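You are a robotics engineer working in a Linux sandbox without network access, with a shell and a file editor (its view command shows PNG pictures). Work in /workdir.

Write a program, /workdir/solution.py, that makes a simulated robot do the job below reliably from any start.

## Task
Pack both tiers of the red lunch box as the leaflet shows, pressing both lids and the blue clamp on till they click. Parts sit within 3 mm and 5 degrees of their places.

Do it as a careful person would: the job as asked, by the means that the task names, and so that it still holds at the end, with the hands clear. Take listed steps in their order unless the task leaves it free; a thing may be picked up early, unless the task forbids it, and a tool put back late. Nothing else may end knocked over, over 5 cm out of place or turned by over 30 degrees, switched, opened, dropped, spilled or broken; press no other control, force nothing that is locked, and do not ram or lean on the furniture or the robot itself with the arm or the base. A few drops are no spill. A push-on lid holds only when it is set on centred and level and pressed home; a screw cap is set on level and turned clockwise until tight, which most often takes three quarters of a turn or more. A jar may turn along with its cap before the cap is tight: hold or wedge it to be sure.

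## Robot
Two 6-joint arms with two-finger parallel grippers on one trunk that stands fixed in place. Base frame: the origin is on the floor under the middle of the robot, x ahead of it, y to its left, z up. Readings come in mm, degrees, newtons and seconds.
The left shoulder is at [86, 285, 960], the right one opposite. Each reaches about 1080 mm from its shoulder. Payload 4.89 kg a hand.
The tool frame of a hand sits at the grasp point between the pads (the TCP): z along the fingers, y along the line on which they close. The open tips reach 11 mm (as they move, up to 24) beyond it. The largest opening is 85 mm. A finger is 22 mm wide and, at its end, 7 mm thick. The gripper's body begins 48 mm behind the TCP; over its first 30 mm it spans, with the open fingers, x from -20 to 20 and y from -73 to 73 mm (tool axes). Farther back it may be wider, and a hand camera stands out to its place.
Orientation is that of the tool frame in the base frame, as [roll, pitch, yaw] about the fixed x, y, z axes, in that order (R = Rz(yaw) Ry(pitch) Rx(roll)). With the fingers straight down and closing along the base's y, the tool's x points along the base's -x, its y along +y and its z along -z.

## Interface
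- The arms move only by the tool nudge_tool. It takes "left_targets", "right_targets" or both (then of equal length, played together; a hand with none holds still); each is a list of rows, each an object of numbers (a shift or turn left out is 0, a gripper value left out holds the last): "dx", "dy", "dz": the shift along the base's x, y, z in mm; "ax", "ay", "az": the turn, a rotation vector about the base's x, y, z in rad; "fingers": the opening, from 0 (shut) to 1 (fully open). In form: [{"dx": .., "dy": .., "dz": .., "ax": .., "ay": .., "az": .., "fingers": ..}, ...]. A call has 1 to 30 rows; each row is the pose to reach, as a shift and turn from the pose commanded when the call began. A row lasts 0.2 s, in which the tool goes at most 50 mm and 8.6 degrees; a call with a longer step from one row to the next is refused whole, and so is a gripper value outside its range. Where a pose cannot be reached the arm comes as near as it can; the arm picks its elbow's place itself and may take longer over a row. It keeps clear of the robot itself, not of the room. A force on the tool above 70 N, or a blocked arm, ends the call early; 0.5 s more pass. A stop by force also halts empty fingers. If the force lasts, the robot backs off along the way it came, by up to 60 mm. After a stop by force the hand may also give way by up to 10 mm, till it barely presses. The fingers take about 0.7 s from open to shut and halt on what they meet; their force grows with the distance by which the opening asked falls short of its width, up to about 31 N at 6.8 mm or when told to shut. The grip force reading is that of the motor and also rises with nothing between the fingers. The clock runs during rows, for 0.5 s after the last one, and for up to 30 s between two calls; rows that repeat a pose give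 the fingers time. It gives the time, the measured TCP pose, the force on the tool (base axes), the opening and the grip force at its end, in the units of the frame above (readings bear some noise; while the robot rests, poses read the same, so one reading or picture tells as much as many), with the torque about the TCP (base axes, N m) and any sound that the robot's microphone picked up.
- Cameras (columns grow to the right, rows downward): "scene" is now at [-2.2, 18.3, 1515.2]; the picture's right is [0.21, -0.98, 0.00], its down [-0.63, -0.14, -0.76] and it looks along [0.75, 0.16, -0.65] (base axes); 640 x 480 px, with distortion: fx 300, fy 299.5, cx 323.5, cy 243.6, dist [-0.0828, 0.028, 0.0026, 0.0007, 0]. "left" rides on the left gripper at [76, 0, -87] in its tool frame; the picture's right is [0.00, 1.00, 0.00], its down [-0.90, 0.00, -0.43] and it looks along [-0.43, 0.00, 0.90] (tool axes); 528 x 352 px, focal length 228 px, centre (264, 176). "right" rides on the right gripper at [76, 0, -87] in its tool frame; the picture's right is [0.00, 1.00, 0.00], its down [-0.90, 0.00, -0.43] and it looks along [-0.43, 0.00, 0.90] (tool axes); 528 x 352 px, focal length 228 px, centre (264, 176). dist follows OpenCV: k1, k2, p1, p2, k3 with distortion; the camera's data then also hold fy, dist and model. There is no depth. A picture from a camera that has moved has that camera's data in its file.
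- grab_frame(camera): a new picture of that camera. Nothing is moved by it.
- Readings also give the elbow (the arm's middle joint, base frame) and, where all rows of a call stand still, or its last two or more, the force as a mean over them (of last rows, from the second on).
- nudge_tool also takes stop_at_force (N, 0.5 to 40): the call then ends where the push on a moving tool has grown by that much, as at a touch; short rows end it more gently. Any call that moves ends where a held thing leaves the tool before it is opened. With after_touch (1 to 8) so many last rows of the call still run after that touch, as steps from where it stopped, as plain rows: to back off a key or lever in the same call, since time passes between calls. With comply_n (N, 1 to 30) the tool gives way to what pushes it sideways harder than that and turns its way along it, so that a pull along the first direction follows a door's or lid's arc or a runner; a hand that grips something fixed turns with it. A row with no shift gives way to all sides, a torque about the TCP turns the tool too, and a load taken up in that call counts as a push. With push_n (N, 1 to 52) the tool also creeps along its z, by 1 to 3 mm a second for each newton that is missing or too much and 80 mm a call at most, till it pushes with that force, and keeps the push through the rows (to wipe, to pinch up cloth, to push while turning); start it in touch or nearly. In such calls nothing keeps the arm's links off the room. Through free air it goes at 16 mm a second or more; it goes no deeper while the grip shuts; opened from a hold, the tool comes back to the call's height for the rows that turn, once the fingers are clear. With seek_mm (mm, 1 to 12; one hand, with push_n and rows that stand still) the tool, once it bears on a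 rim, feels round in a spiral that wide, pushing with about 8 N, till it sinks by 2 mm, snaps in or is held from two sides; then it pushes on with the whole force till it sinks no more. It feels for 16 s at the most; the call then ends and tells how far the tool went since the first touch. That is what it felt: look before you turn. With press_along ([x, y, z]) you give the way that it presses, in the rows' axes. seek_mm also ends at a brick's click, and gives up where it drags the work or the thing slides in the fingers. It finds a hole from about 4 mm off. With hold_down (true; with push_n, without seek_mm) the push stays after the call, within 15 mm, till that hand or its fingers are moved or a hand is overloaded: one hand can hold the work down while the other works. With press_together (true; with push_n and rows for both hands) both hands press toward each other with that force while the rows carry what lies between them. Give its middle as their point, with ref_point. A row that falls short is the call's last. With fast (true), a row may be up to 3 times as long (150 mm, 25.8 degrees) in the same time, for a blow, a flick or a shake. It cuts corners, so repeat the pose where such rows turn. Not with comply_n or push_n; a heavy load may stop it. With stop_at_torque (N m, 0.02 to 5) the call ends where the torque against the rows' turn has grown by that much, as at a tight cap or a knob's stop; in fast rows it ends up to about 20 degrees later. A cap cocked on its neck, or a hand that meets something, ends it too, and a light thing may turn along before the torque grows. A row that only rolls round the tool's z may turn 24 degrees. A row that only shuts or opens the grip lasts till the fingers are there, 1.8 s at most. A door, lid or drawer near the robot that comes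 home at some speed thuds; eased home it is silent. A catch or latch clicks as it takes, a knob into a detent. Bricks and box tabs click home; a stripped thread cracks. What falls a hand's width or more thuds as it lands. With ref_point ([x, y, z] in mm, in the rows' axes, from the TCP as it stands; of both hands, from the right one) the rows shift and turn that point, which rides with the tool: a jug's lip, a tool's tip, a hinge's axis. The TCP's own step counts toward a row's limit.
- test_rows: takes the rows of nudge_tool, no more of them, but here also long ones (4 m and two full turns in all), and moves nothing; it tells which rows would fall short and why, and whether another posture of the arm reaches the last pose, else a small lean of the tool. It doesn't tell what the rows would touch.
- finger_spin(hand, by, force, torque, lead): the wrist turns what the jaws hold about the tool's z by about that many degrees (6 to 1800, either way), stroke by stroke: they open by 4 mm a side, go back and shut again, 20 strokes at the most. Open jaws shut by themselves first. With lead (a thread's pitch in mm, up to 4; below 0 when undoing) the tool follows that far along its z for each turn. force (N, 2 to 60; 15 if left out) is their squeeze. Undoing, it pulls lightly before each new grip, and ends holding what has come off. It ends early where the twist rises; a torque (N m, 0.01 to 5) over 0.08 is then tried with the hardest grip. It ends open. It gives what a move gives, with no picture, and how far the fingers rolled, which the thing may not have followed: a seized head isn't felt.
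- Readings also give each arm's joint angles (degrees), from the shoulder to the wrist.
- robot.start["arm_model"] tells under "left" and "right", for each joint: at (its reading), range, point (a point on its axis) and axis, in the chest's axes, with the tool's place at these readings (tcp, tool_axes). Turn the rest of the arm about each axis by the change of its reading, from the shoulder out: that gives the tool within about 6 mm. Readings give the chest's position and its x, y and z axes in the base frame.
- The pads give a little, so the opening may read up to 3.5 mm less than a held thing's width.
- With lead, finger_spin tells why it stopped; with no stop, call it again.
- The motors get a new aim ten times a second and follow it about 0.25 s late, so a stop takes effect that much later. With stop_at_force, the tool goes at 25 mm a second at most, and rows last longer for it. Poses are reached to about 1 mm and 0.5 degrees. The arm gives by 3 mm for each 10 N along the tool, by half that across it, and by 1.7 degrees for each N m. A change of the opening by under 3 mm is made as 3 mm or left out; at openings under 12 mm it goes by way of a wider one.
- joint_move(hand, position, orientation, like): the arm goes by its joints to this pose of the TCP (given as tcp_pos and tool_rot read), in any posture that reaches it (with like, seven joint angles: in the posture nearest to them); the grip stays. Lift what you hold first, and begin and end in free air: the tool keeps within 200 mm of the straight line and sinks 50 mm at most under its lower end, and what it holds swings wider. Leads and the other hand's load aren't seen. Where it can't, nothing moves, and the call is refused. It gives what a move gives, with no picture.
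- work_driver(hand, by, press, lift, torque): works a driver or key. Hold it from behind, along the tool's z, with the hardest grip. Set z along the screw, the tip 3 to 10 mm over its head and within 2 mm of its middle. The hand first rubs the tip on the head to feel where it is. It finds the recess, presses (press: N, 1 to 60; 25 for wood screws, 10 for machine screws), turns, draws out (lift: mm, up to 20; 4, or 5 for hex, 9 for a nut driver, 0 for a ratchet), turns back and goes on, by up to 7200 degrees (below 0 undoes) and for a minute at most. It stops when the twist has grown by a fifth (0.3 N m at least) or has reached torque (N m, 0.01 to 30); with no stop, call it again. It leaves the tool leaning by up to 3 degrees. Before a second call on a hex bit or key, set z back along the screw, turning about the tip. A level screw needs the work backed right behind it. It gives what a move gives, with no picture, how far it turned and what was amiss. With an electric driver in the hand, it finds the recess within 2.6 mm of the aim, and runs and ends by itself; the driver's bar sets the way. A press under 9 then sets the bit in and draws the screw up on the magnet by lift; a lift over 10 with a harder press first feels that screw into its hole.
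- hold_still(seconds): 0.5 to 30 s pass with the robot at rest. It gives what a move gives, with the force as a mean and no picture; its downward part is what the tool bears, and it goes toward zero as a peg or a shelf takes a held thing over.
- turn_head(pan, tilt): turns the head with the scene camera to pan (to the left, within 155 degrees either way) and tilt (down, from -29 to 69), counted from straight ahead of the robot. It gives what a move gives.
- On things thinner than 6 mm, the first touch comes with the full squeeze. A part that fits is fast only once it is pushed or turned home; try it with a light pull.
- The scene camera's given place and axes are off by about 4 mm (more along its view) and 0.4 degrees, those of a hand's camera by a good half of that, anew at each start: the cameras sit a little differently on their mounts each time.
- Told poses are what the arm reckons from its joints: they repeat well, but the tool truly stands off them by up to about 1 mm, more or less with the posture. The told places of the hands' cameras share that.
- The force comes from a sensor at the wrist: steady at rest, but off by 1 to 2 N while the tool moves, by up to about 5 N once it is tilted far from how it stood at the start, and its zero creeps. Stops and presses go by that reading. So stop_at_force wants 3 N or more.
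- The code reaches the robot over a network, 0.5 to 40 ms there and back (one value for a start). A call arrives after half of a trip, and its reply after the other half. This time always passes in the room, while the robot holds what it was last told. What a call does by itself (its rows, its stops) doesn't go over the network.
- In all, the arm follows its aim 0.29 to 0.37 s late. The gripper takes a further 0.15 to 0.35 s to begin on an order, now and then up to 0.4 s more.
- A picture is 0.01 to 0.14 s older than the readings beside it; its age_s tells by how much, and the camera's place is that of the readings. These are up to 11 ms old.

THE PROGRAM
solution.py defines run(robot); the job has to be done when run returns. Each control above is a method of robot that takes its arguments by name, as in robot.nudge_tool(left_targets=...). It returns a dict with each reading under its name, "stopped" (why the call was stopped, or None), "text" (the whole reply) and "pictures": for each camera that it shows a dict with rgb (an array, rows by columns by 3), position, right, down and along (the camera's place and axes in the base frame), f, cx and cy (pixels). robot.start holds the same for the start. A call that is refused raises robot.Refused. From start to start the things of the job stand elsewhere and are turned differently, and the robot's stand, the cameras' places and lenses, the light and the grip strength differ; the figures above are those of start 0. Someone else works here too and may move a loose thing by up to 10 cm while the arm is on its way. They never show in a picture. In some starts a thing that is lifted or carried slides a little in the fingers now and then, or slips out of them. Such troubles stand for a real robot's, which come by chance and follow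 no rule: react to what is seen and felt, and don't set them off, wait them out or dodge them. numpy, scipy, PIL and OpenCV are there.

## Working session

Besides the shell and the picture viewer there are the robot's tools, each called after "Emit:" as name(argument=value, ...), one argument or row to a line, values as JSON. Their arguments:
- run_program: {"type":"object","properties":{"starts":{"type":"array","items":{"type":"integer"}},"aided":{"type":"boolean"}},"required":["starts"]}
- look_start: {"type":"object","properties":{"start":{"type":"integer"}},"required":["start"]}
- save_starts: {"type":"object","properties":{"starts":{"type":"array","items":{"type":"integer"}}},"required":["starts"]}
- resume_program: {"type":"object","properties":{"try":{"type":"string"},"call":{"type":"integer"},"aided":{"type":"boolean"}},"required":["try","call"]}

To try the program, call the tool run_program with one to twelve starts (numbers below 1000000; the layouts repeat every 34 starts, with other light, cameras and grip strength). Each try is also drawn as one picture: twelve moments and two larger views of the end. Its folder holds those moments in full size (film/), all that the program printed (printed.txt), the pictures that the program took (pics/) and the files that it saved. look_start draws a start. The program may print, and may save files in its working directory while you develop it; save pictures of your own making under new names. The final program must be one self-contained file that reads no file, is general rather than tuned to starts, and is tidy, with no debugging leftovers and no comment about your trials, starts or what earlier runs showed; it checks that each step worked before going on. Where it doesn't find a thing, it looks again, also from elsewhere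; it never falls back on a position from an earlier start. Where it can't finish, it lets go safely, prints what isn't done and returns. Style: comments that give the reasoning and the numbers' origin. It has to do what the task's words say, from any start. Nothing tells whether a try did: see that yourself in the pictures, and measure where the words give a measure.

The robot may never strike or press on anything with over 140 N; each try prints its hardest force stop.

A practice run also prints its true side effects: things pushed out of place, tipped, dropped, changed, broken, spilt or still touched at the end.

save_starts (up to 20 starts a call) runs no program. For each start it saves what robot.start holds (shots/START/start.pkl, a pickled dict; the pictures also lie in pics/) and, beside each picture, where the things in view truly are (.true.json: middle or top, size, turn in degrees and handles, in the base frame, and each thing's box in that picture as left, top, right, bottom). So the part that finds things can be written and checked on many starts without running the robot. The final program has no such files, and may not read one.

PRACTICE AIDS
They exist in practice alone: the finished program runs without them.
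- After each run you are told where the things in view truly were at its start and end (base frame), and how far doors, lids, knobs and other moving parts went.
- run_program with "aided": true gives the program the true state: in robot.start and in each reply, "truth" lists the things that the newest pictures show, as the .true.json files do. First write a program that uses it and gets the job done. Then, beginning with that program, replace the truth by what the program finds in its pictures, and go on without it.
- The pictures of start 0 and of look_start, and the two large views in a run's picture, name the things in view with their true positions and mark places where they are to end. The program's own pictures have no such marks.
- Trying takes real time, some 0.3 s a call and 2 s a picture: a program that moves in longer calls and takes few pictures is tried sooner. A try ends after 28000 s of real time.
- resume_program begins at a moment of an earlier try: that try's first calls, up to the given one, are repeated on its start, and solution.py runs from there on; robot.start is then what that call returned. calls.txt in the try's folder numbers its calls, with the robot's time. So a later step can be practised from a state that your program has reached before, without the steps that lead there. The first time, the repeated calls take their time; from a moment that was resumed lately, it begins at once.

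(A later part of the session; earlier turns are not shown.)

View /workdir/tmp/a.png

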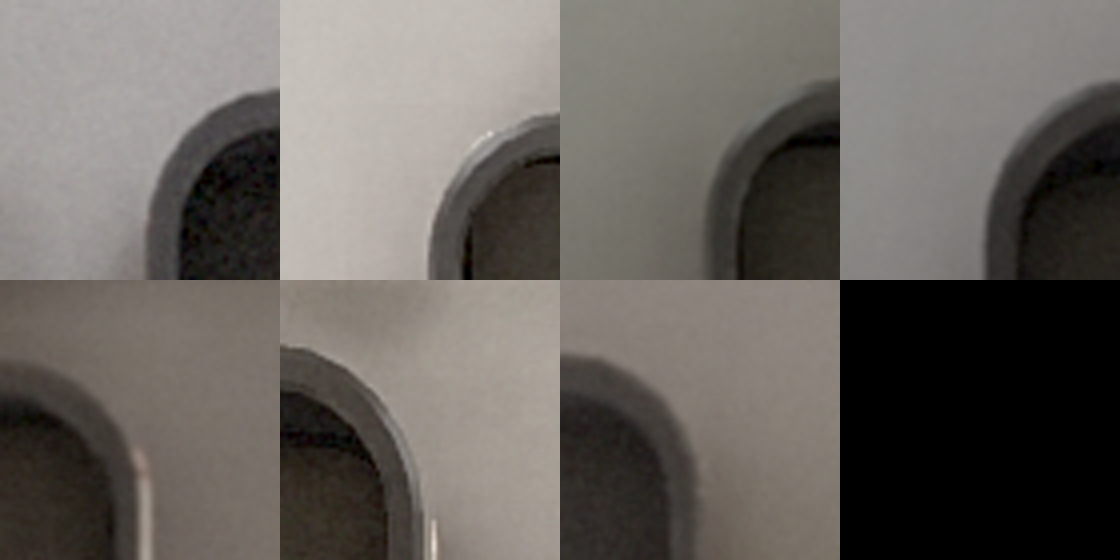

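```bash
cd /workdir; wc -l src/*.py dev/*.py; cat src/a_geometry.py src/b_shapes.py
```

```text
   159 src/a_geometry.py
   164 src/b_shapes.py
   330 src/c_vision.py
   400 src/d_table.py
   312 src/e_arm.py
   228 src/f_plan.py
   430 src/g_job.py
     5 dev/build.py
    31 dev/data.py
    11 dev/e1.py
    20 dev/e10.py
     9 dev/e11.py
    20 dev/e12.py
    16 dev/e2.py
     7 dev/e3.py
     4 dev/e4.py
     8 dev/e5.py
    19 dev/e6.py
    11 dev/e7.py
    10 dev/e8.py
     7 dev/e9.py
     3 dev/ed.py
    28 dev/ev.py
    24 dev/exp1.py
    26 dev/exp2.py
    17 dev/exp3.py
    22 dev/exp4.py
    23 dev/exp5.py
    29 dev/exp6.py
    33 dev/exp7.py
    81 dev/explib.py
   195 dev/hooks.py
    34 dev/m1.py
    27 dev/m2.py
    45 dev/m3.py
    83 dev/meas.py
   305 dev/p1.py
    24 dev/p2.py
    30 dev/p3.py
    28 dev/shapefit.py
  2023 dev/sol.py
   105 dev/survey_prog.py
     7 dev/t1.py
    15 dev/t10.py
    26 dev/t11.py
     8 dev/t12.py
    18 dev/t13.py
    14 dev/t14.py
    20 dev/t2.py
    10 dev/t3.py
    22 dev/t4.py
    15 dev/t5.py
    12 dev/t6.py
    14 dev/t7.py
    10 dev/t8.py
    17 dev/t9.py
  5594 total
"""Pack the two-tier lunch box as its leaflet shows.

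The hand cameras survey the table and a 3-D model of every part is fitted to the
edges in their pictures.  Each part is then looked at closely, gripped, measured
again in the hand, set into its place and measured there.  A part that lies on its
side, or that no single arm can take to its place, is first set down upright on a
free spot.  Lengths are in mm, angles in degrees, forces in N; a pose is a 4 x 4
matrix in the base frame.
"""
import collections
import copy
import functools
import itertools

import cv2
import numpy as np
from scipy import ndimage
from scipy.spatial import ConvexHull, cKDTree
from scipy.spatial.transform import Rotation

X, Y, Z = np.eye(3)


class Trouble(Exception):
    """Something that keeps the job from being finished."""


class Mishap(Exception):
    """Something that spoils one move; a fresh look and another try may mend it."""


# ------------------------------------------------------------------ geometry

def pose(place=(0, 0, 0), axes=np.eye(3)):
    matrix = np.eye(4)
    matrix[:3, :3], matrix[:3, 3] = axes, place
    return matrix


def turn(vector):
    """Rotation matrix of a rotation vector in degrees."""
    return cv2.Rodrigues(np.radians(np.asarray(vector, float)))[0]


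def turn_vector(axes):
    return Rotation.from_matrix(axes).as_rotvec(degrees=True)


def inverse(matrix):
    return pose(-matrix[:3, :3].T @ matrix[:3, 3], matrix[:3, :3].T)


def moved(matrix, points):
    return points @ matrix[:3, :3].T + matrix[:3, 3]


def shifted(matrix, shift):
    return pose(matrix[:3, 3] + shift, matrix[:3, :3])


def unit(vector):
    return vector / np.maximum(np.linalg.norm(vector, axis=-1, keepdims=True), 1e-9)


def length(vector):
    return float(np.linalg.norm(vector))


def angle(a, b):
    return float(np.degrees(np.arccos(np.clip(a @ b, -1, 1))))


def heading(vector):
    return float(np.degrees(np.arctan2(vector[1], vector[0])))


def turn_onto(a, b):
    """The shortest rotation that takes direction a to direction b."""
    axis = np.cross(a, b)
    if length(axis) < 1e-6:
        axis = np.cross(a, X if abs(a[0]) < 0.9 else Y)
    return turn(unit(axis) * angle(a, b))


def block(xs, ys, zs):
    return np.array(list(itertools.product(xs, ys, zs)), float)


def rounded(long, wide, radius, z, steps=4, x=0):
    """The corners of a level rectangle with rounded corners, anticlockwise."""
    points = []
    for k, (sx, sy) in enumerate(((1, 1), (-1, 1), (-1, -1), (1, -1))):
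        for a in np.radians(np.linspace(90 * k, 90 * k + 90, steps)):
            points.append((x + sx * (long / 2 - radius) + radius * np.cos(a),
                           sy * (wide / 2 - radius) + radius * np.sin(a), z))
    return np.array(points)


def slab(long, wide, radius, low, high, x=0):
    return np.vstack([rounded(long, wide, radius, z, x=x) for z in (low, high)])


def lathed(profile, steps=20):
    """Points of a body of revolution about z; the profile lists (radius, z)."""
    around = np.linspace(0, 2 * np.pi, steps, endpoint=False)
    return np.array([(r * np.cos(a), r * np.sin(a), z) for r, z in profile for a in around])


def wall(thick, low, high):
    """The 172 x 104 wall of a box part, as convex pieces."""
    rings = [rounded(172 - 2 * t, 104 - 2 * t, 12 - t, z, 3) for t in (0, thick) for z in (low, high)]
    return [np.array([ring[k] for ring in rings for k in (i - 1, i)]) for i in range(12)]


def edge_rows(a, b, normal, other, inner, spacing):
    """Samples of the edge a-b: place, direction, the two faces' normals, and
    whether it also shows when both faces are in view."""
    count = max(1, round(length(b - a) / spacing))
    places = a + np.outer((np.arange(count) + 0.5) / count, b - a)
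    return np.hstack([places, np.tile(np.r_[unit(b - a), normal, other, inner], (count, 1))])


def hull_edges(points, spacing):
    hull = ConvexHull(points)
    rows = []
    for i, (face, neighbours) in enumerate(zip(hull.simplices, hull.neighbors)):
        for k, j in enumerate(neighbours):
            normal, other = hull.equations[[i, j], :3]
            bend = angle(normal, other)
            if j > i and bend > 1:
                rows.append(edge_rows(*points[np.delete(face, k)], normal, other, bend > 70, spacing))
    return np.vstack(rows)


def loop_edges(loop, spacing, facing=None):
    """Samples of a line drawn on a surface that faces one way, or else outward."""
    rows = []
    for a, b in zip(loop, np.roll(loop, 1, 0)):
        normal = unit((a + b) / 2 - loop.mean(0)) if facing is None else facing
        rows.append(edge_rows(a, b, normal, normal, True, spacing))
    return np.vstack(rows)


def skin(points, spacing):
    """Points all over the hull of these points, each with its normal."""
    hull = ConvexHull(points)
    rows = []
    for face, plane in zip(hull.simplices, hull.equations):
        corners = points[face]
        n = int(np.linalg.norm(corners - np.roll(corners, 1, 0), axis=1).max() / spacing) + 1
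        i, j = np.triu_indices(n + 1)
        places = np.c_[i, j - i, n - j] @ corners / n
        rows.append(np.hstack([places, np.tile(plane[:3], (len(places), 1))]))
    rows = np.vstack(rows)
    return rows[np.unique(np.floor(rows[:, :3] / spacing + 0.37), axis=0, return_index=True)[1]]


def hull_planes(points):
    return np.unique(ConvexHull(points).equations.round(3), axis=0)


# -------------------------------------------------------------------- shapes

class Shape:
    """A rigid part: convex solids, and the edges that a camera can see of them.

    The solids are given standing on z = 0 with their length along x; the part's own
    frame sits in their middle.  `outline` replaces the solids where their edges
    would not be the visible ones, and `lines` adds loops as (points, facing).
    """

    def __init__(self, name, colour, solids, outline=None, lines=(), form='flat'):
        self.name, self.colour, self.form = name, colour, form
        corners = np.vstack(solids)
        self.half = np.ptp(corners, axis=0) / 2
        middle = Z * self.half[2]
        self.radius = np.linalg.norm(corners - middle, axis=1).max()
        self.corners = (corners - middle)[ConvexHull(corners).vertices]
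        self.outline = [points - middle for points in outline or solids]
        self.planes = [hull_planes(points - middle) for points in solids]
        spacing = float(np.clip(self.radius / 20, 1.5, 6))
        self.edges = np.vstack([hull_edges(points, spacing) for points in self.outline]
                               + [loop_edges(loop - middle, spacing, facing) for loop, facing in lines])
        self.skin = np.vstack([skin(points - middle, 2 if self.radius < 150 else 5) for points in solids])
        self.sparse = self.skin[np.random.default_rng(0).permutation(len(self.skin))[:150]]


def lying(points, height):
    """Lays a body that was built along z down along x, its axis at this height."""
    return points[:, ::-1] + Z * height


def cushion(size, radius):
    """A block with all edges rounded."""
    fan = unit(np.array([v for v in itertools.product((0, 1), repeat=3) if any(v)], float))
    octant = np.array(size) / 2 - radius + radius * fan
    return np.vstack([octant * signs for signs in block(*[(-1, 1)] * 3)]) + Z * size[2] / 2


def ball(radius, height):
    return lathed([(radius * np.cos(a), height / 2 * (1 + np.sin(a)))
                   for a in np.radians(np.linspace(-82, 82, 11))])


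def roll_section(x, inset=0.0):
    """A section through a rice roll: a superellipse, 32.4 wide and 30.8 high with the grains."""
    around = np.linspace(0, 2 * np.pi, 24, endpoint=False)
    y, z = (np.sign(value) * np.abs(value) ** 0.76 for value in (np.cos(around), np.sin(around)))
    return np.c_[np.full(24, x), (16.2 - inset) * y, 15.4 + (15.4 - inset) * z]


def cup(name, colour):
    return Shape(name, colour, [lathed([(18.3, 0), (22.4, 27)], 24)], form='round')


# Sizes as measured with the hand cameras and by touch.
BOX = Shape('lunch box', 'red',
            wall(3, 0, 46) + [slab(166, 98, 9, 0, 4)]
            + [block((x - 2, x + 2), (52 * s, 55.5 * s), (10, 40)) for x in (-17, 17) for s in (-1, 1)],
            outline=[np.vstack([slab(172, 104, 12, 1.7, 46), rounded(169, 101, 10.5, 0)])],
            lines=[(rounded(166, 98, 9, 46), Z)])
DIVIDER = Shape('divider', 'green',
                [block((-46.2, 46.2), (-1.45, 1.45), (0, 34.2))]
                + [block((46.2 * s, 48.3 * s), (-6.9, 6.9), (0, 34.2)) for s in (-1, 1)])
INNER_LID = Shape('white lid', 'white',
                  wall(6.5, 7, 21) + [slab(165, 97, 8.5, 0, 2.5), block((-30, 30), (-3, 3), (2.5, 15))],
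                  outline=[slab(172, 104, 12, 7, 21)], lines=[(rounded(159, 91, 5.5, 21), Z)])
TIER = Shape('upper tier', 'black', wall(3, 7, 46) + [slab(158, 90, 5, 0, 9.5)],
             outline=[slab(172, 104, 12, 7, 46)])
LID = Shape('red lid', 'red',
            [slab(172, 104, 12, 7, 9.7), slab(165, 97, 8.5, 0, 7)]
            + [slab(52, 26, 8, 9.7, 21.5, x) for x in (-42.5, 42.5)],
            outline=[slab(172, 104, 12, 7, 9.7)])
CLAMP = Shape('clamp', 'blue',
              [block((-55.5, 55.5), (-14, 14), (92.5, 95)), block((-25, 25), (-4, 4), (95, 115))]
              + [block((53 * s, 55.5 * s), (-14, 14), (0, 92.5)) for s in (-1, 1)])
ROLL = Shape('rice roll', 'rice',
             [np.vstack([roll_section(s * x, inset) for s in (-1, 1) for x, inset in ((21, 0), (26, 3.9))])],
             lines=[(roll_section(x), None) for x in (-8.7, 8.7)], form='long')
TOAST = Shape('toast finger', 'toast', [block((-26, 26), (-11.4, 11.4), (0, 19.4))], form='long')
OMELETTE = Shape('omelette slice', 'yellow', [cushion((40.3, 20.3, 24.2), 5)], form='long')
SAUSAGE = Shape('sausage', 'sausage',
                [lying(lathed([(r, s * x) for r, x in ((8.8, 14.2), (7.6, 18), (4.8, 20.9), (1.5, 22))
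                               for s in (-1, 1)], 16), 8.8)], form='long')
SALAD, STEW = cup('salad cup', 'salad'), cup('stew cup', 'orange')
TOMATO = Shape('tomato', 'tomato', [ball(11.9, 22)], form='round')
BROCCOLI = Shape('broccoli', 'green', [ball(11.9, 24.4)], form='round')
BOARD = Shape('board', 'wood', [slab(320, 310, 15, 0, 12)], outline=[slab(320, 310, 15, 11.8, 12)])
# An A3 sheet that leans back by 30 degrees, toward +y.
LEAFLET = Shape('leaflet', 'white',
                [block((-210, 210), (0, 1), (-148.5, 148.5)) @ turn(X * 30) + Z * 129])

# Ranges of hue, saturation and brightness, in a picture that is balanced on the
# grey table and scaled so that the table's brightness is 1.
COLOURS = {
    'table': ((-60, 300), (0, 0.13), (0.5, 1.35)),
    'white': ((-60, 300), (0, 0.2), (1.17, 9)),
    'black': ((-60, 300), (0, 0.45), (0, 0.42)),
    'red': ((-12, 10), (0.45, 1), (0.2, 9)),
    'tomato': ((-8, 10), (0.5, 1), (0.5, 9)),
    'sausage': ((7.5, 19), (0.35, 0.78), (0.45, 9)),
    'orange': ((10, 31), (0.55, 1), (0.3, 9)),
    'wood': ((27, 44), (0.2, 0.62), (0.4, 9)),
    'yellow': ((38, 52), (0.56, 1), (0.5, 9)),
    'green': ((70, 160), (0.22, 1), (0.12, 9)),
    'blue': ((205, 245), (0.28, 1), (0.12, 9)),
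}
# Colours that may be taken for one another.
LOOK_ALIKES = ({'red', 'tomato', 'sausage', 'orange'}, {'orange', 'toast', 'yellow', 'salad'},
               {'green', 'salad'}, {'white', 'black', 'rice'}, {'rice', 'salad'})


class Thing:
    """One thing on the table: a shape and where it is believed to be."""

    def __init__(self, shape, place):
        self.shape, self.pose = shape, place
        self.score = 0.0     # how well the pictures bear the pose out, 0 to 1
        self.packed = shape is BOX      # whether it goes along with the box

    @property
    def middle(self):
        return self.pose[:3, 3]

    @property
    def tilt(self):
        return angle(self.pose[:3, 2], Z)

    def corners(self):
        return moved(self.pose, self.shape.corners)

    def cloud(self):
        return moved(self.pose, self.shape.skin[:, :3])

    def covers(self, points, margin=0):
        """Which points lie over its rectangular footprint."""
        local = moved(inverse(self.pose), points)
        return (np.abs(local[..., :2]) < self.shape.half[:2] + margin).all(-1)


# ------------------------------------------------------------------- gripper

def tip_reach(opening):
    """How far the tips reach beyond the TCP: they swing on links of 57.5 mm."""
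    return np.sqrt(57.5 ** 2 - (opening / 2 - 5.7) ** 2) - 33


def hand_blocks(opening):
    """The hand as blocks (x0, x1, y0, y1, z0, z1) in the tool frame, mirrored in y.
    The outline was measured from the other hand's camera."""
    gap, tip = opening / 2, tip_reach(opening)
    return np.array([
        (-11, 11, gap, gap + 7, tip - 38, tip),                   # pad
        (-7.5, 7.5, gap + 7, gap + 13.5, tip - 38, tip - 6.5),    # its backing
        (-15, 15, gap, gap + 15.5, tip - 47, tip - 38),           # knuckle
        (-14, 14, gap, gap + 24, tip - 47, tip - 42),
        (-18, 18, gap, gap + 35, tip - 62, tip - 45),             # outer link
        (-20, 20, 0, max(gap + 42, 66), -105, tip - 60),
        (-20, 20, 0, 40, -105, -48),                              # palm
        (-39, 39, 0, 42, -200, -98),                              # body
        (-58, -30, 0, 18, -130, -83),                             # housing
        (30, 94, 0, 16, -130, -78),                               # camera on its stalk
        (-62, 62, 0, 62, -305, -180)])                            # wrist
```

```bash
cd /workdir; cat src/c_vision.py
```

```text
# -------------------------------------------------------------------- vision

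class Camera:
    """What is learned about one hand camera during the job."""

    # How far the told mount may be off: turn (degrees), shift (mm), zoom (%).
    DOUBT = np.array([0.3, 0.3, 0.3, 2.5, 2.5, 4, 0.3])

    def __init__(self, picture, tool):
        axes = np.array([picture[key] for key in ('right', 'down', 'along')], float).T
        self.mount = inverse(tool) @ pose(picture['position'], axes)
        self.size = np.array(picture['rgb'].shape[1::-1])
        self.focal, self.centre = picture['f'], np.array([picture['cx'], picture['cy']]) - 0.5
        self.error = np.zeros(7)
        self.balance = np.ones(3, np.float32)


class View:
    """One picture, with the fingers masked out.  The camera's place is worked out from
    the tool's, so that what it measures shares the small errors of its own arm."""

    def __init__(self, rgb, camera, tool, opening):
        self.rgb, self.camera, self.tool = rgb, camera, tool
        self.size, self.centre = camera.size, camera.centre
        self.maps = {}
        self.update()
        self.free = self.finger_mask(opening)

    def update(self):
        """Takes over the camera's present calibration."""
        told, error = self.tool @ self.camera.mount, self.camera.error
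        self.axes = turn(error[:3]) @ told[:3, :3].T
        self.eye = moved(told, error[3:6])
        self.focal = self.camera.focal * (1 + error[6] / 100)

    def project(self, points):
        local = (points - self.eye) @ self.axes.T
        return local[..., :2] / np.maximum(local[..., 2:], 1) * self.focal + self.centre

    def paint(self, canvas, points, value):
        if ((points - self.eye) @ self.axes[2]).max() > 1:
            pixels = np.clip(self.project(points), -3e4, 3e4).round().astype(np.int32)
            cv2.fillConvexPoly(canvas, cv2.convexHull(pixels), value)

    def finger_mask(self, opening):
        fingers = np.zeros(self.size[::-1], np.uint8)
        for x0, x1, y0, y1, z0, z1 in hand_blocks(opening)[:7]:
            for side in (-1, 1):
                self.paint(fingers, moved(self.tool, block((x0, x1), (side * y0, side * y1), (z0, z1))), 1)
        # The border also covers the mount's error of a few mm.
        free = 1 - cv2.dilate(fingers, np.ones((11, 11)))
        free[:2] = free[-2:] = free[:, :2] = free[:, -2:] = 0
        return free

    def ignoring(self, thing):
        """A copy in which a part in the hand is masked out too."""
        cover, other = np.zeros_like(self.free), copy.copy(self)
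        for points in thing.shape.outline:
            self.paint(cover, moved(thing.pose, points), 1)
        other.free = self.free * (1 - cv2.dilate(cover, disc(15)))
        self.level = other.level        # a white part must not pass for the table
        return other

    def read(self, image, pixels):
        """The image's values at these pixels, 0 outside it."""
        flat = pixels.reshape(-1, 2).astype(np.float32)
        padded = np.vstack([flat, np.zeros((-len(flat) % 512 or 512, 2), np.float32)])
        values = cv2.remap(image, padded.reshape(-1, 512, 2), None, cv2.INTER_LINEAR)
        return values.reshape(len(padded), -1)[:len(flat)].reshape(pixels.shape[:-1] + image.shape[2:])

    def greys(self):
        """Places and colours of the roughly neutral pixels where the table may be."""
        pixels = self.project(block(np.arange(580, 1000, 5), np.arange(-560, 680, 5), [TABLE]))
        pixels = pixels[self.read(self.free, pixels) > 0]
        colours = self.read(self.rgb, pixels).astype(float)
        grey = (np.ptp(colours, axis=1) < 0.22 * colours.max(1)) & (colours.mean(1) > 60)
        return pixels[grey], colours[grey]

    def level(self):
        """The table's brightness, as a smooth function over the picture: the exposure
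        changes from picture to picture, and the lamps light the table unevenly."""
        def terms(pixels):
            u, v = np.moveaxis((pixels - self.centre) / self.centre, -1, 0)
            return np.stack([np.ones_like(u), u, v, u * u, u * v, v * v], -1)

        pixels, colours = self.greys()
        usual = 125.0
        known, brightness = terms(pixels), np.log(colours.mean(1) / usual)
        model = np.r_[np.median(np.r_[brightness, np.zeros(40)]), np.zeros(5)]
        for scale in (0.2, 0.1, 0.1, 0.07):
            weighted = known.T / (1 + ((brightness - known @ model) / scale) ** 2) ** 2
            model = np.linalg.solve(weighted @ known + 12 * np.eye(6), weighted @ brightness)
        everywhere = terms(np.indices(self.size).T) @ model
        return usual * np.exp(np.clip(everywhere, -0.45, 0.4)).astype(np.float32)[..., None]

    def balanced(self):
        return self.rgb / (self.camera.balance * self.level)

    def contrast(self):
        """Brightness, red-green and yellow-blue.  Brightness counts less, since
        shadows have edges too; the root evens out dark and bright regions."""
        r, g, b = np.sqrt(self.balanced() + 0.1).transpose(2, 0, 1) * 260
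        return np.dstack([(r + g + b) / 4.5, r - g, (r + g) / 2 - b])

    def colour(self, name):
        """How much each pixel looks like this colour, 0 to 255."""
        if name not in self.maps:
            self.maps[name] = (255 * cv2.GaussianBlur(self.classify(name).astype(np.float32), (0, 0), 0.8)
                               ).astype(np.uint8)
        return self.maps[name]

    def classify(self, name):
        smooth = cv2.GaussianBlur(self.balanced(), (0, 0), 0.7)
        hue, saturation, value = cv2.split(cv2.cvtColor(smooth, cv2.COLOR_RGB2HSV))
        hue = (hue + 60) % 360 - 60

        def within(colour):
            return np.logical_and.reduce([(low <= channel) & (channel <= high) for channel, (low, high)
                                          in zip((hue, saturation, value), COLOURS[colour])])

        def closed(mask, size):
            return cv2.morphologyEx(mask.astype(np.uint8), cv2.MORPH_CLOSE, disc(size))

        if name in COLOURS:
            return within(name)
        if name == 'rice':
            return closed(within('white') | within('black'), 5)
        if name == 'salad':
            return closed(within('green'), 21)
        # Toast has the board's colour, but a redder crust with pale seeds on it.
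        blue = smooth[..., 2]
        seeds = within('wood') & (blue - cv2.morphologyEx(blue, cv2.MORPH_OPEN, disc(7)) > 0.09)
        crust = (26 < hue) & (hue < 33.8) & (saturation > 0.47) & (saturation < 0.75) & (value > 0.8)
        crust = closed(seeds | crust, 7)
        return crust if name == 'crust' else np.maximum(crust, within('wood'))


def disc(size):
    return cv2.getStructuringElement(cv2.MORPH_ELLIPSE, (size, size))


def hidden(points, eye, things):
    """Which of the points some thing hides from the eye."""
    result = np.zeros(len(points), bool)
    if not len(points):
        return result
    points = points + 3 * unit(eye - points)     # what a thing rests on does not hide it
    middle = points.mean(0)
    spread = np.linalg.norm(points - middle, axis=1).max()
    for thing in things:
        along = np.clip((thing.middle - eye) @ (middle - eye) / length(middle - eye) ** 2, 0, 1)
        if length(eye + along * (middle - eye) - thing.middle) > thing.shape.radius + spread:
            continue
        local = inverse(thing.pose)
        planes = np.vstack(thing.shape.planes)
        starts = np.cumsum([0] + [len(p) for p in thing.shape.planes[:-1]])
        # The solids are shrunk a little so that they do not hide their own surface.
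        at_eye = planes[:, :3] @ moved(local, eye) + planes[:, 3] + 0.4
        at_point = moved(local, points) @ planes[:, :3].T + planes[:, 3] + 0.4
        slope = at_eye - at_point
        crossing = at_eye / np.where(np.abs(slope) < 1e-9, 1e-9, slope)
        enter = np.maximum.reduceat(np.where(slope >= 0, crossing, 0), starts, axis=1)
        leave = np.minimum.reduceat(np.where(slope < 0, crossing, 1), starts, axis=1)
        result |= (enter < leave).any(1)
    return result


def seen_edges(thing, view, others):
    """The thing's edge samples that show in the view: places, pixels, the edges'
    normals in the picture (outward on the outline), spacing, and which are outline."""
    edges, axes = thing.shape.edges, thing.pose[:3, :3]
    sight = unit(moved(inverse(thing.pose), view.eye) - edges[:, :3])
    facing = np.stack([(sight * edges[:, k:k + 3]).sum(1) for k in (6, 9)])
    outline = facing[0] * facing[1] < 0
    keep = outline | ((facing.min(0) > 0.15) & (edges[:, 12] > 0))
    edges, outline = edges[keep], outline[keep]
    points = moved(thing.pose, edges[:, :3])
    pixels = view.project(points)
    keep = view.read(view.free, pixels) > 0
    keep[keep] = ~hidden(points[keep], view.eye, others + [thing] * (len(thing.shape.planes) > 1))
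    edges, outline, points, pixels = edges[keep], outline[keep], points[keep], pixels[keep]
    along = view.project(points + edges[:, 3:6] @ axes.T) - pixels
    normals = unit(along)[:, ::-1] * (1, -1)
    outward = view.project(points + (edges[:, 6:9] + edges[:, 9:12]) @ axes.T) - pixels
    normals *= np.where((normals * outward).sum(1) < 0, -1, 1)[:, None]
    return points, pixels, normals, np.linalg.norm(along, axis=1), outline


def match_edges(view, colour, pixels, normals, outline, reach):
    """For each sample, how far along its normal the picture's edge is, and how clear."""
    step = 0.5 if reach < 4 else 1.0
    offsets = np.arange(-reach - 1, reach + 1.01, step)
    across = pixels[:, None] + offsets[:, None] * normals[:, None]
    aside = (normals[:, ::-1] * (1, -1))[:, None]
    profile = view.read(view.contrast, np.stack([across - aside, across, across + aside])).mean(0)
    strength = np.linalg.norm(profile[:, 2:] - profile[:, :-2], axis=2) / (2 * step)
    if reach > 2:
        # From afar, the right edge is the one where the thing's colour ends.
        mask = view.read(view.colour(colour), across) / 255
        strength = np.minimum(strength, 15 + strength / 4)
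        strength += 50 * np.maximum(mask[:, :-2] - mask[:, 2:], 0) * outline[:, None] / (2 * step)
    offsets = offsets[1:-1]
    peak = (strength[:, 1:-1] >= strength[:, :-2]) & (strength[:, 1:-1] >= strength[:, 2:])
    best = np.argmax((strength * np.exp(-(offsets / reach) ** 2))[:, 1:-1] * peak, axis=1)
    rows = np.arange(len(pixels))
    before, at, after = (strength[rows, best + k] for k in range(3))
    found = peak[rows, best]
    refined = offsets[best + 1] + found * step * (before - after) / np.minimum(2 * (before - 2 * at + after), -1e-6)
    return refined, found * np.clip((at - 2) / 8, 0, 1)


def leeway(shift, twist, axes=np.eye(3)):
    """Information matrix of a pose that may be off by so many mm and degrees along
    and about the axes."""
    matrix = np.zeros((6, 6))
    for k, doubt in ((0, shift), (3, twist)):
        matrix[k:k + 3, k:k + 3] = axes @ np.diag(np.ones(3) / np.square(doubt)) @ axes.T
    return matrix


LOOSE = leeway(20, 20)
RESTING = leeway((30, 30, 0.03), (0.02, 0.02, 30))


def fit(things, views, priors, others=(), reaches=(7, 5, 3, 2, 1.5), camera=None):
    """Moves the things until their edges lie on those in the views, searching ever
    more narrowly (reaches, in pixels).  Each prior holds a thing near where it was.
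    If the views' camera is given, its errors are found along with the poses."""
    starts = [thing.pose for thing in things]
    size = 6 * len(things) + 7
    lens = np.arange(size - 7, size)
    for reach in reaches:
        information, pull, groups = np.zeros((size, size)), np.zeros(size), []
        for i, (thing, start, prior) in enumerate(zip(things, starts, priors)):
            own = np.arange(6 * i, 6 * i + 6)
            information[np.ix_(own, own)] = prior + LOOSE
            pull[own] = prior @ np.r_[start[:3, 3] - thing.middle, turn_vector(start[:3, :3] @ thing.pose[:3, :3].T)]
            rest = [other for other in (*others, *things) if other is not thing]
            for view in views:
                points, pixels, normals, spacing, outline = seen_edges(thing, view, rest)
                if len(points) < 6:
                    continue
                miss, clear = match_edges(view, thing.shape.colour, pixels, normals, outline, reach)
                local = (points - view.eye) @ view.axes.T
                gain = np.c_[normals, -(normals * local[:, :2]).sum(1) / local[:, 2]] * view.focal / local[:, 2:]
                world = gain @ view.axes
                slopes, columns = [world, np.radians(np.cross(points - thing.middle, world))], own
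                if camera:
                    slopes += [np.radians(np.cross(local, gain)), -gain,
                               (normals * (pixels - view.centre)).sum(1, keepdims=True) / 100]
                    columns = np.r_[own, lens]
                groups.append((columns, np.hstack(slopes), miss, clear * np.minimum(spacing, 1.5)))
        information[lens, lens] = Camera.DOUBT ** -2.0
        pull[lens] = -camera.error * Camera.DOUBT ** -2.0 if camera else 0
        change = np.zeros(size)
        for scale in (reach / 2, reach / 3, reach / 4):
            matrix, vector = information.copy(), pull.copy()
            for columns, slopes, miss, weight in groups:
                robust = weight / (1 + ((miss - slopes @ change[columns]) / scale) ** 2) / max(scale, 1) ** 2
                matrix[np.ix_(columns, columns)] += slopes.T @ (slopes * robust[:, None])
                vector[columns] += slopes.T @ (miss * robust)
            change = np.linalg.solve(matrix, vector)
        for i, thing in enumerate(things):
            step = change[6 * i:6 * i + 6]
            thing.pose = pose(thing.middle + step[:3], turn(step[3:]) @ thing.pose[:3, :3])
        if camera:
            camera.error = camera.error + change[lens]
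            for view in views:
                view.update()


def seen_skin(thing, view, others, samples):
    """The skin samples' pixels, and which of them face the view and are not hidden."""
    points = moved(thing.pose, samples[:, :3])
    pixels = view.project(points)
    facing = (unit(view.eye - points) * (samples[:, 3:] @ thing.pose[:3, :3].T)).sum(1)
    keep = (facing > 0.3) & (view.read(view.free, pixels) > 0)
    keep[keep] = ~hidden(points[keep], view.eye, list(others) + [thing] * (len(thing.shape.planes) > 1))
    return pixels, keep


def in_view(thing, views, others):
    """Whether enough of the thing should show in one of the views to judge it by."""
    facing = [max((unit(view.eye - thing.middle) @ thing.pose[:3, :3] @ thing.shape.sparse[:, 3:].T > 0.3).sum(), 1)
              for view in views]
    return any(length(view.eye - thing.middle) < 400
               and seen_skin(thing, view, others, thing.shape.sparse)[1].sum() > 0.5 * count
               for view, count in zip(views, facing))


def support(thing, views, others):
    """How well the views bear out the thing's pose, 0 to 1: the share of its edges
    that are there, times a factor for its colour."""
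    edges, colours, count = 0.0, [np.full(1, 0.5)], 5.0
    for view in views:
        points, pixels, normals, spacing, outline = seen_edges(thing, view, list(others))
        if len(points) >= 6:
            miss, clear = match_edges(view, thing.shape.colour, pixels, normals, outline, 2)
            edges += (np.sqrt(clear) / (1 + (miss / 0.8) ** 2)) @ spacing
            count += spacing.sum()
            pixels, seen = seen_skin(thing, view, others, thing.shape.sparse)
            colours.append(view.read(view.colour(thing.shape.colour), pixels[seen]) / 255)
    return edges / count * min(1.0, 0.2 + 1.4 * np.concatenate(colours).mean())


def seeds(thing, views, others):
    """How much the upper face of a roll or toast looks strewn with sesame, which is black
    on the rolls and white on the toast.  A face that is not seen gets 1.3: more than
    a bare one, less than a strewn one."""
    roll = thing.shape is ROLL
    usual = 0.15 if roll else 0.1       # half the seeds' contrast
    xs = np.r_[-19:-11:0.8, 12:20:0.8] if roll else np.arange(-21, 21.1, 0.8)
    points = moved(thing.pose, block(xs, np.arange(-6.4, 6.5, 0.8), thing.shape.half[2:]))
    total, weight = 0.065, 0.05
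    for view in views:
        facing = unit(view.eye - thing.middle) @ thing.pose[:3, 2]
        pixels = view.project(points)
        seen = (view.read(view.free, pixels) > 0) & ~hidden(points, view.eye, others)
        if facing > 0.25 and seen.any():
            scale = view.focal / length(view.eye - thing.middle)
            blue = view.rgb[..., 2].astype(np.float32)
            specks = cv2.morphologyEx(blue, cv2.MORPH_BLACKHAT if roll else cv2.MORPH_TOPHAT, disc(int(4 * scale + 2) | 1))
            contrast = np.percentile(view.read(specks, pixels[seen]), 90) / np.median(view.read(view.rgb[..., 0], pixels[seen]))
            share = (facing * scale) ** 2 * seen.mean()
            total, weight = total + share * contrast / usual, weight + share
    return total / weight
```

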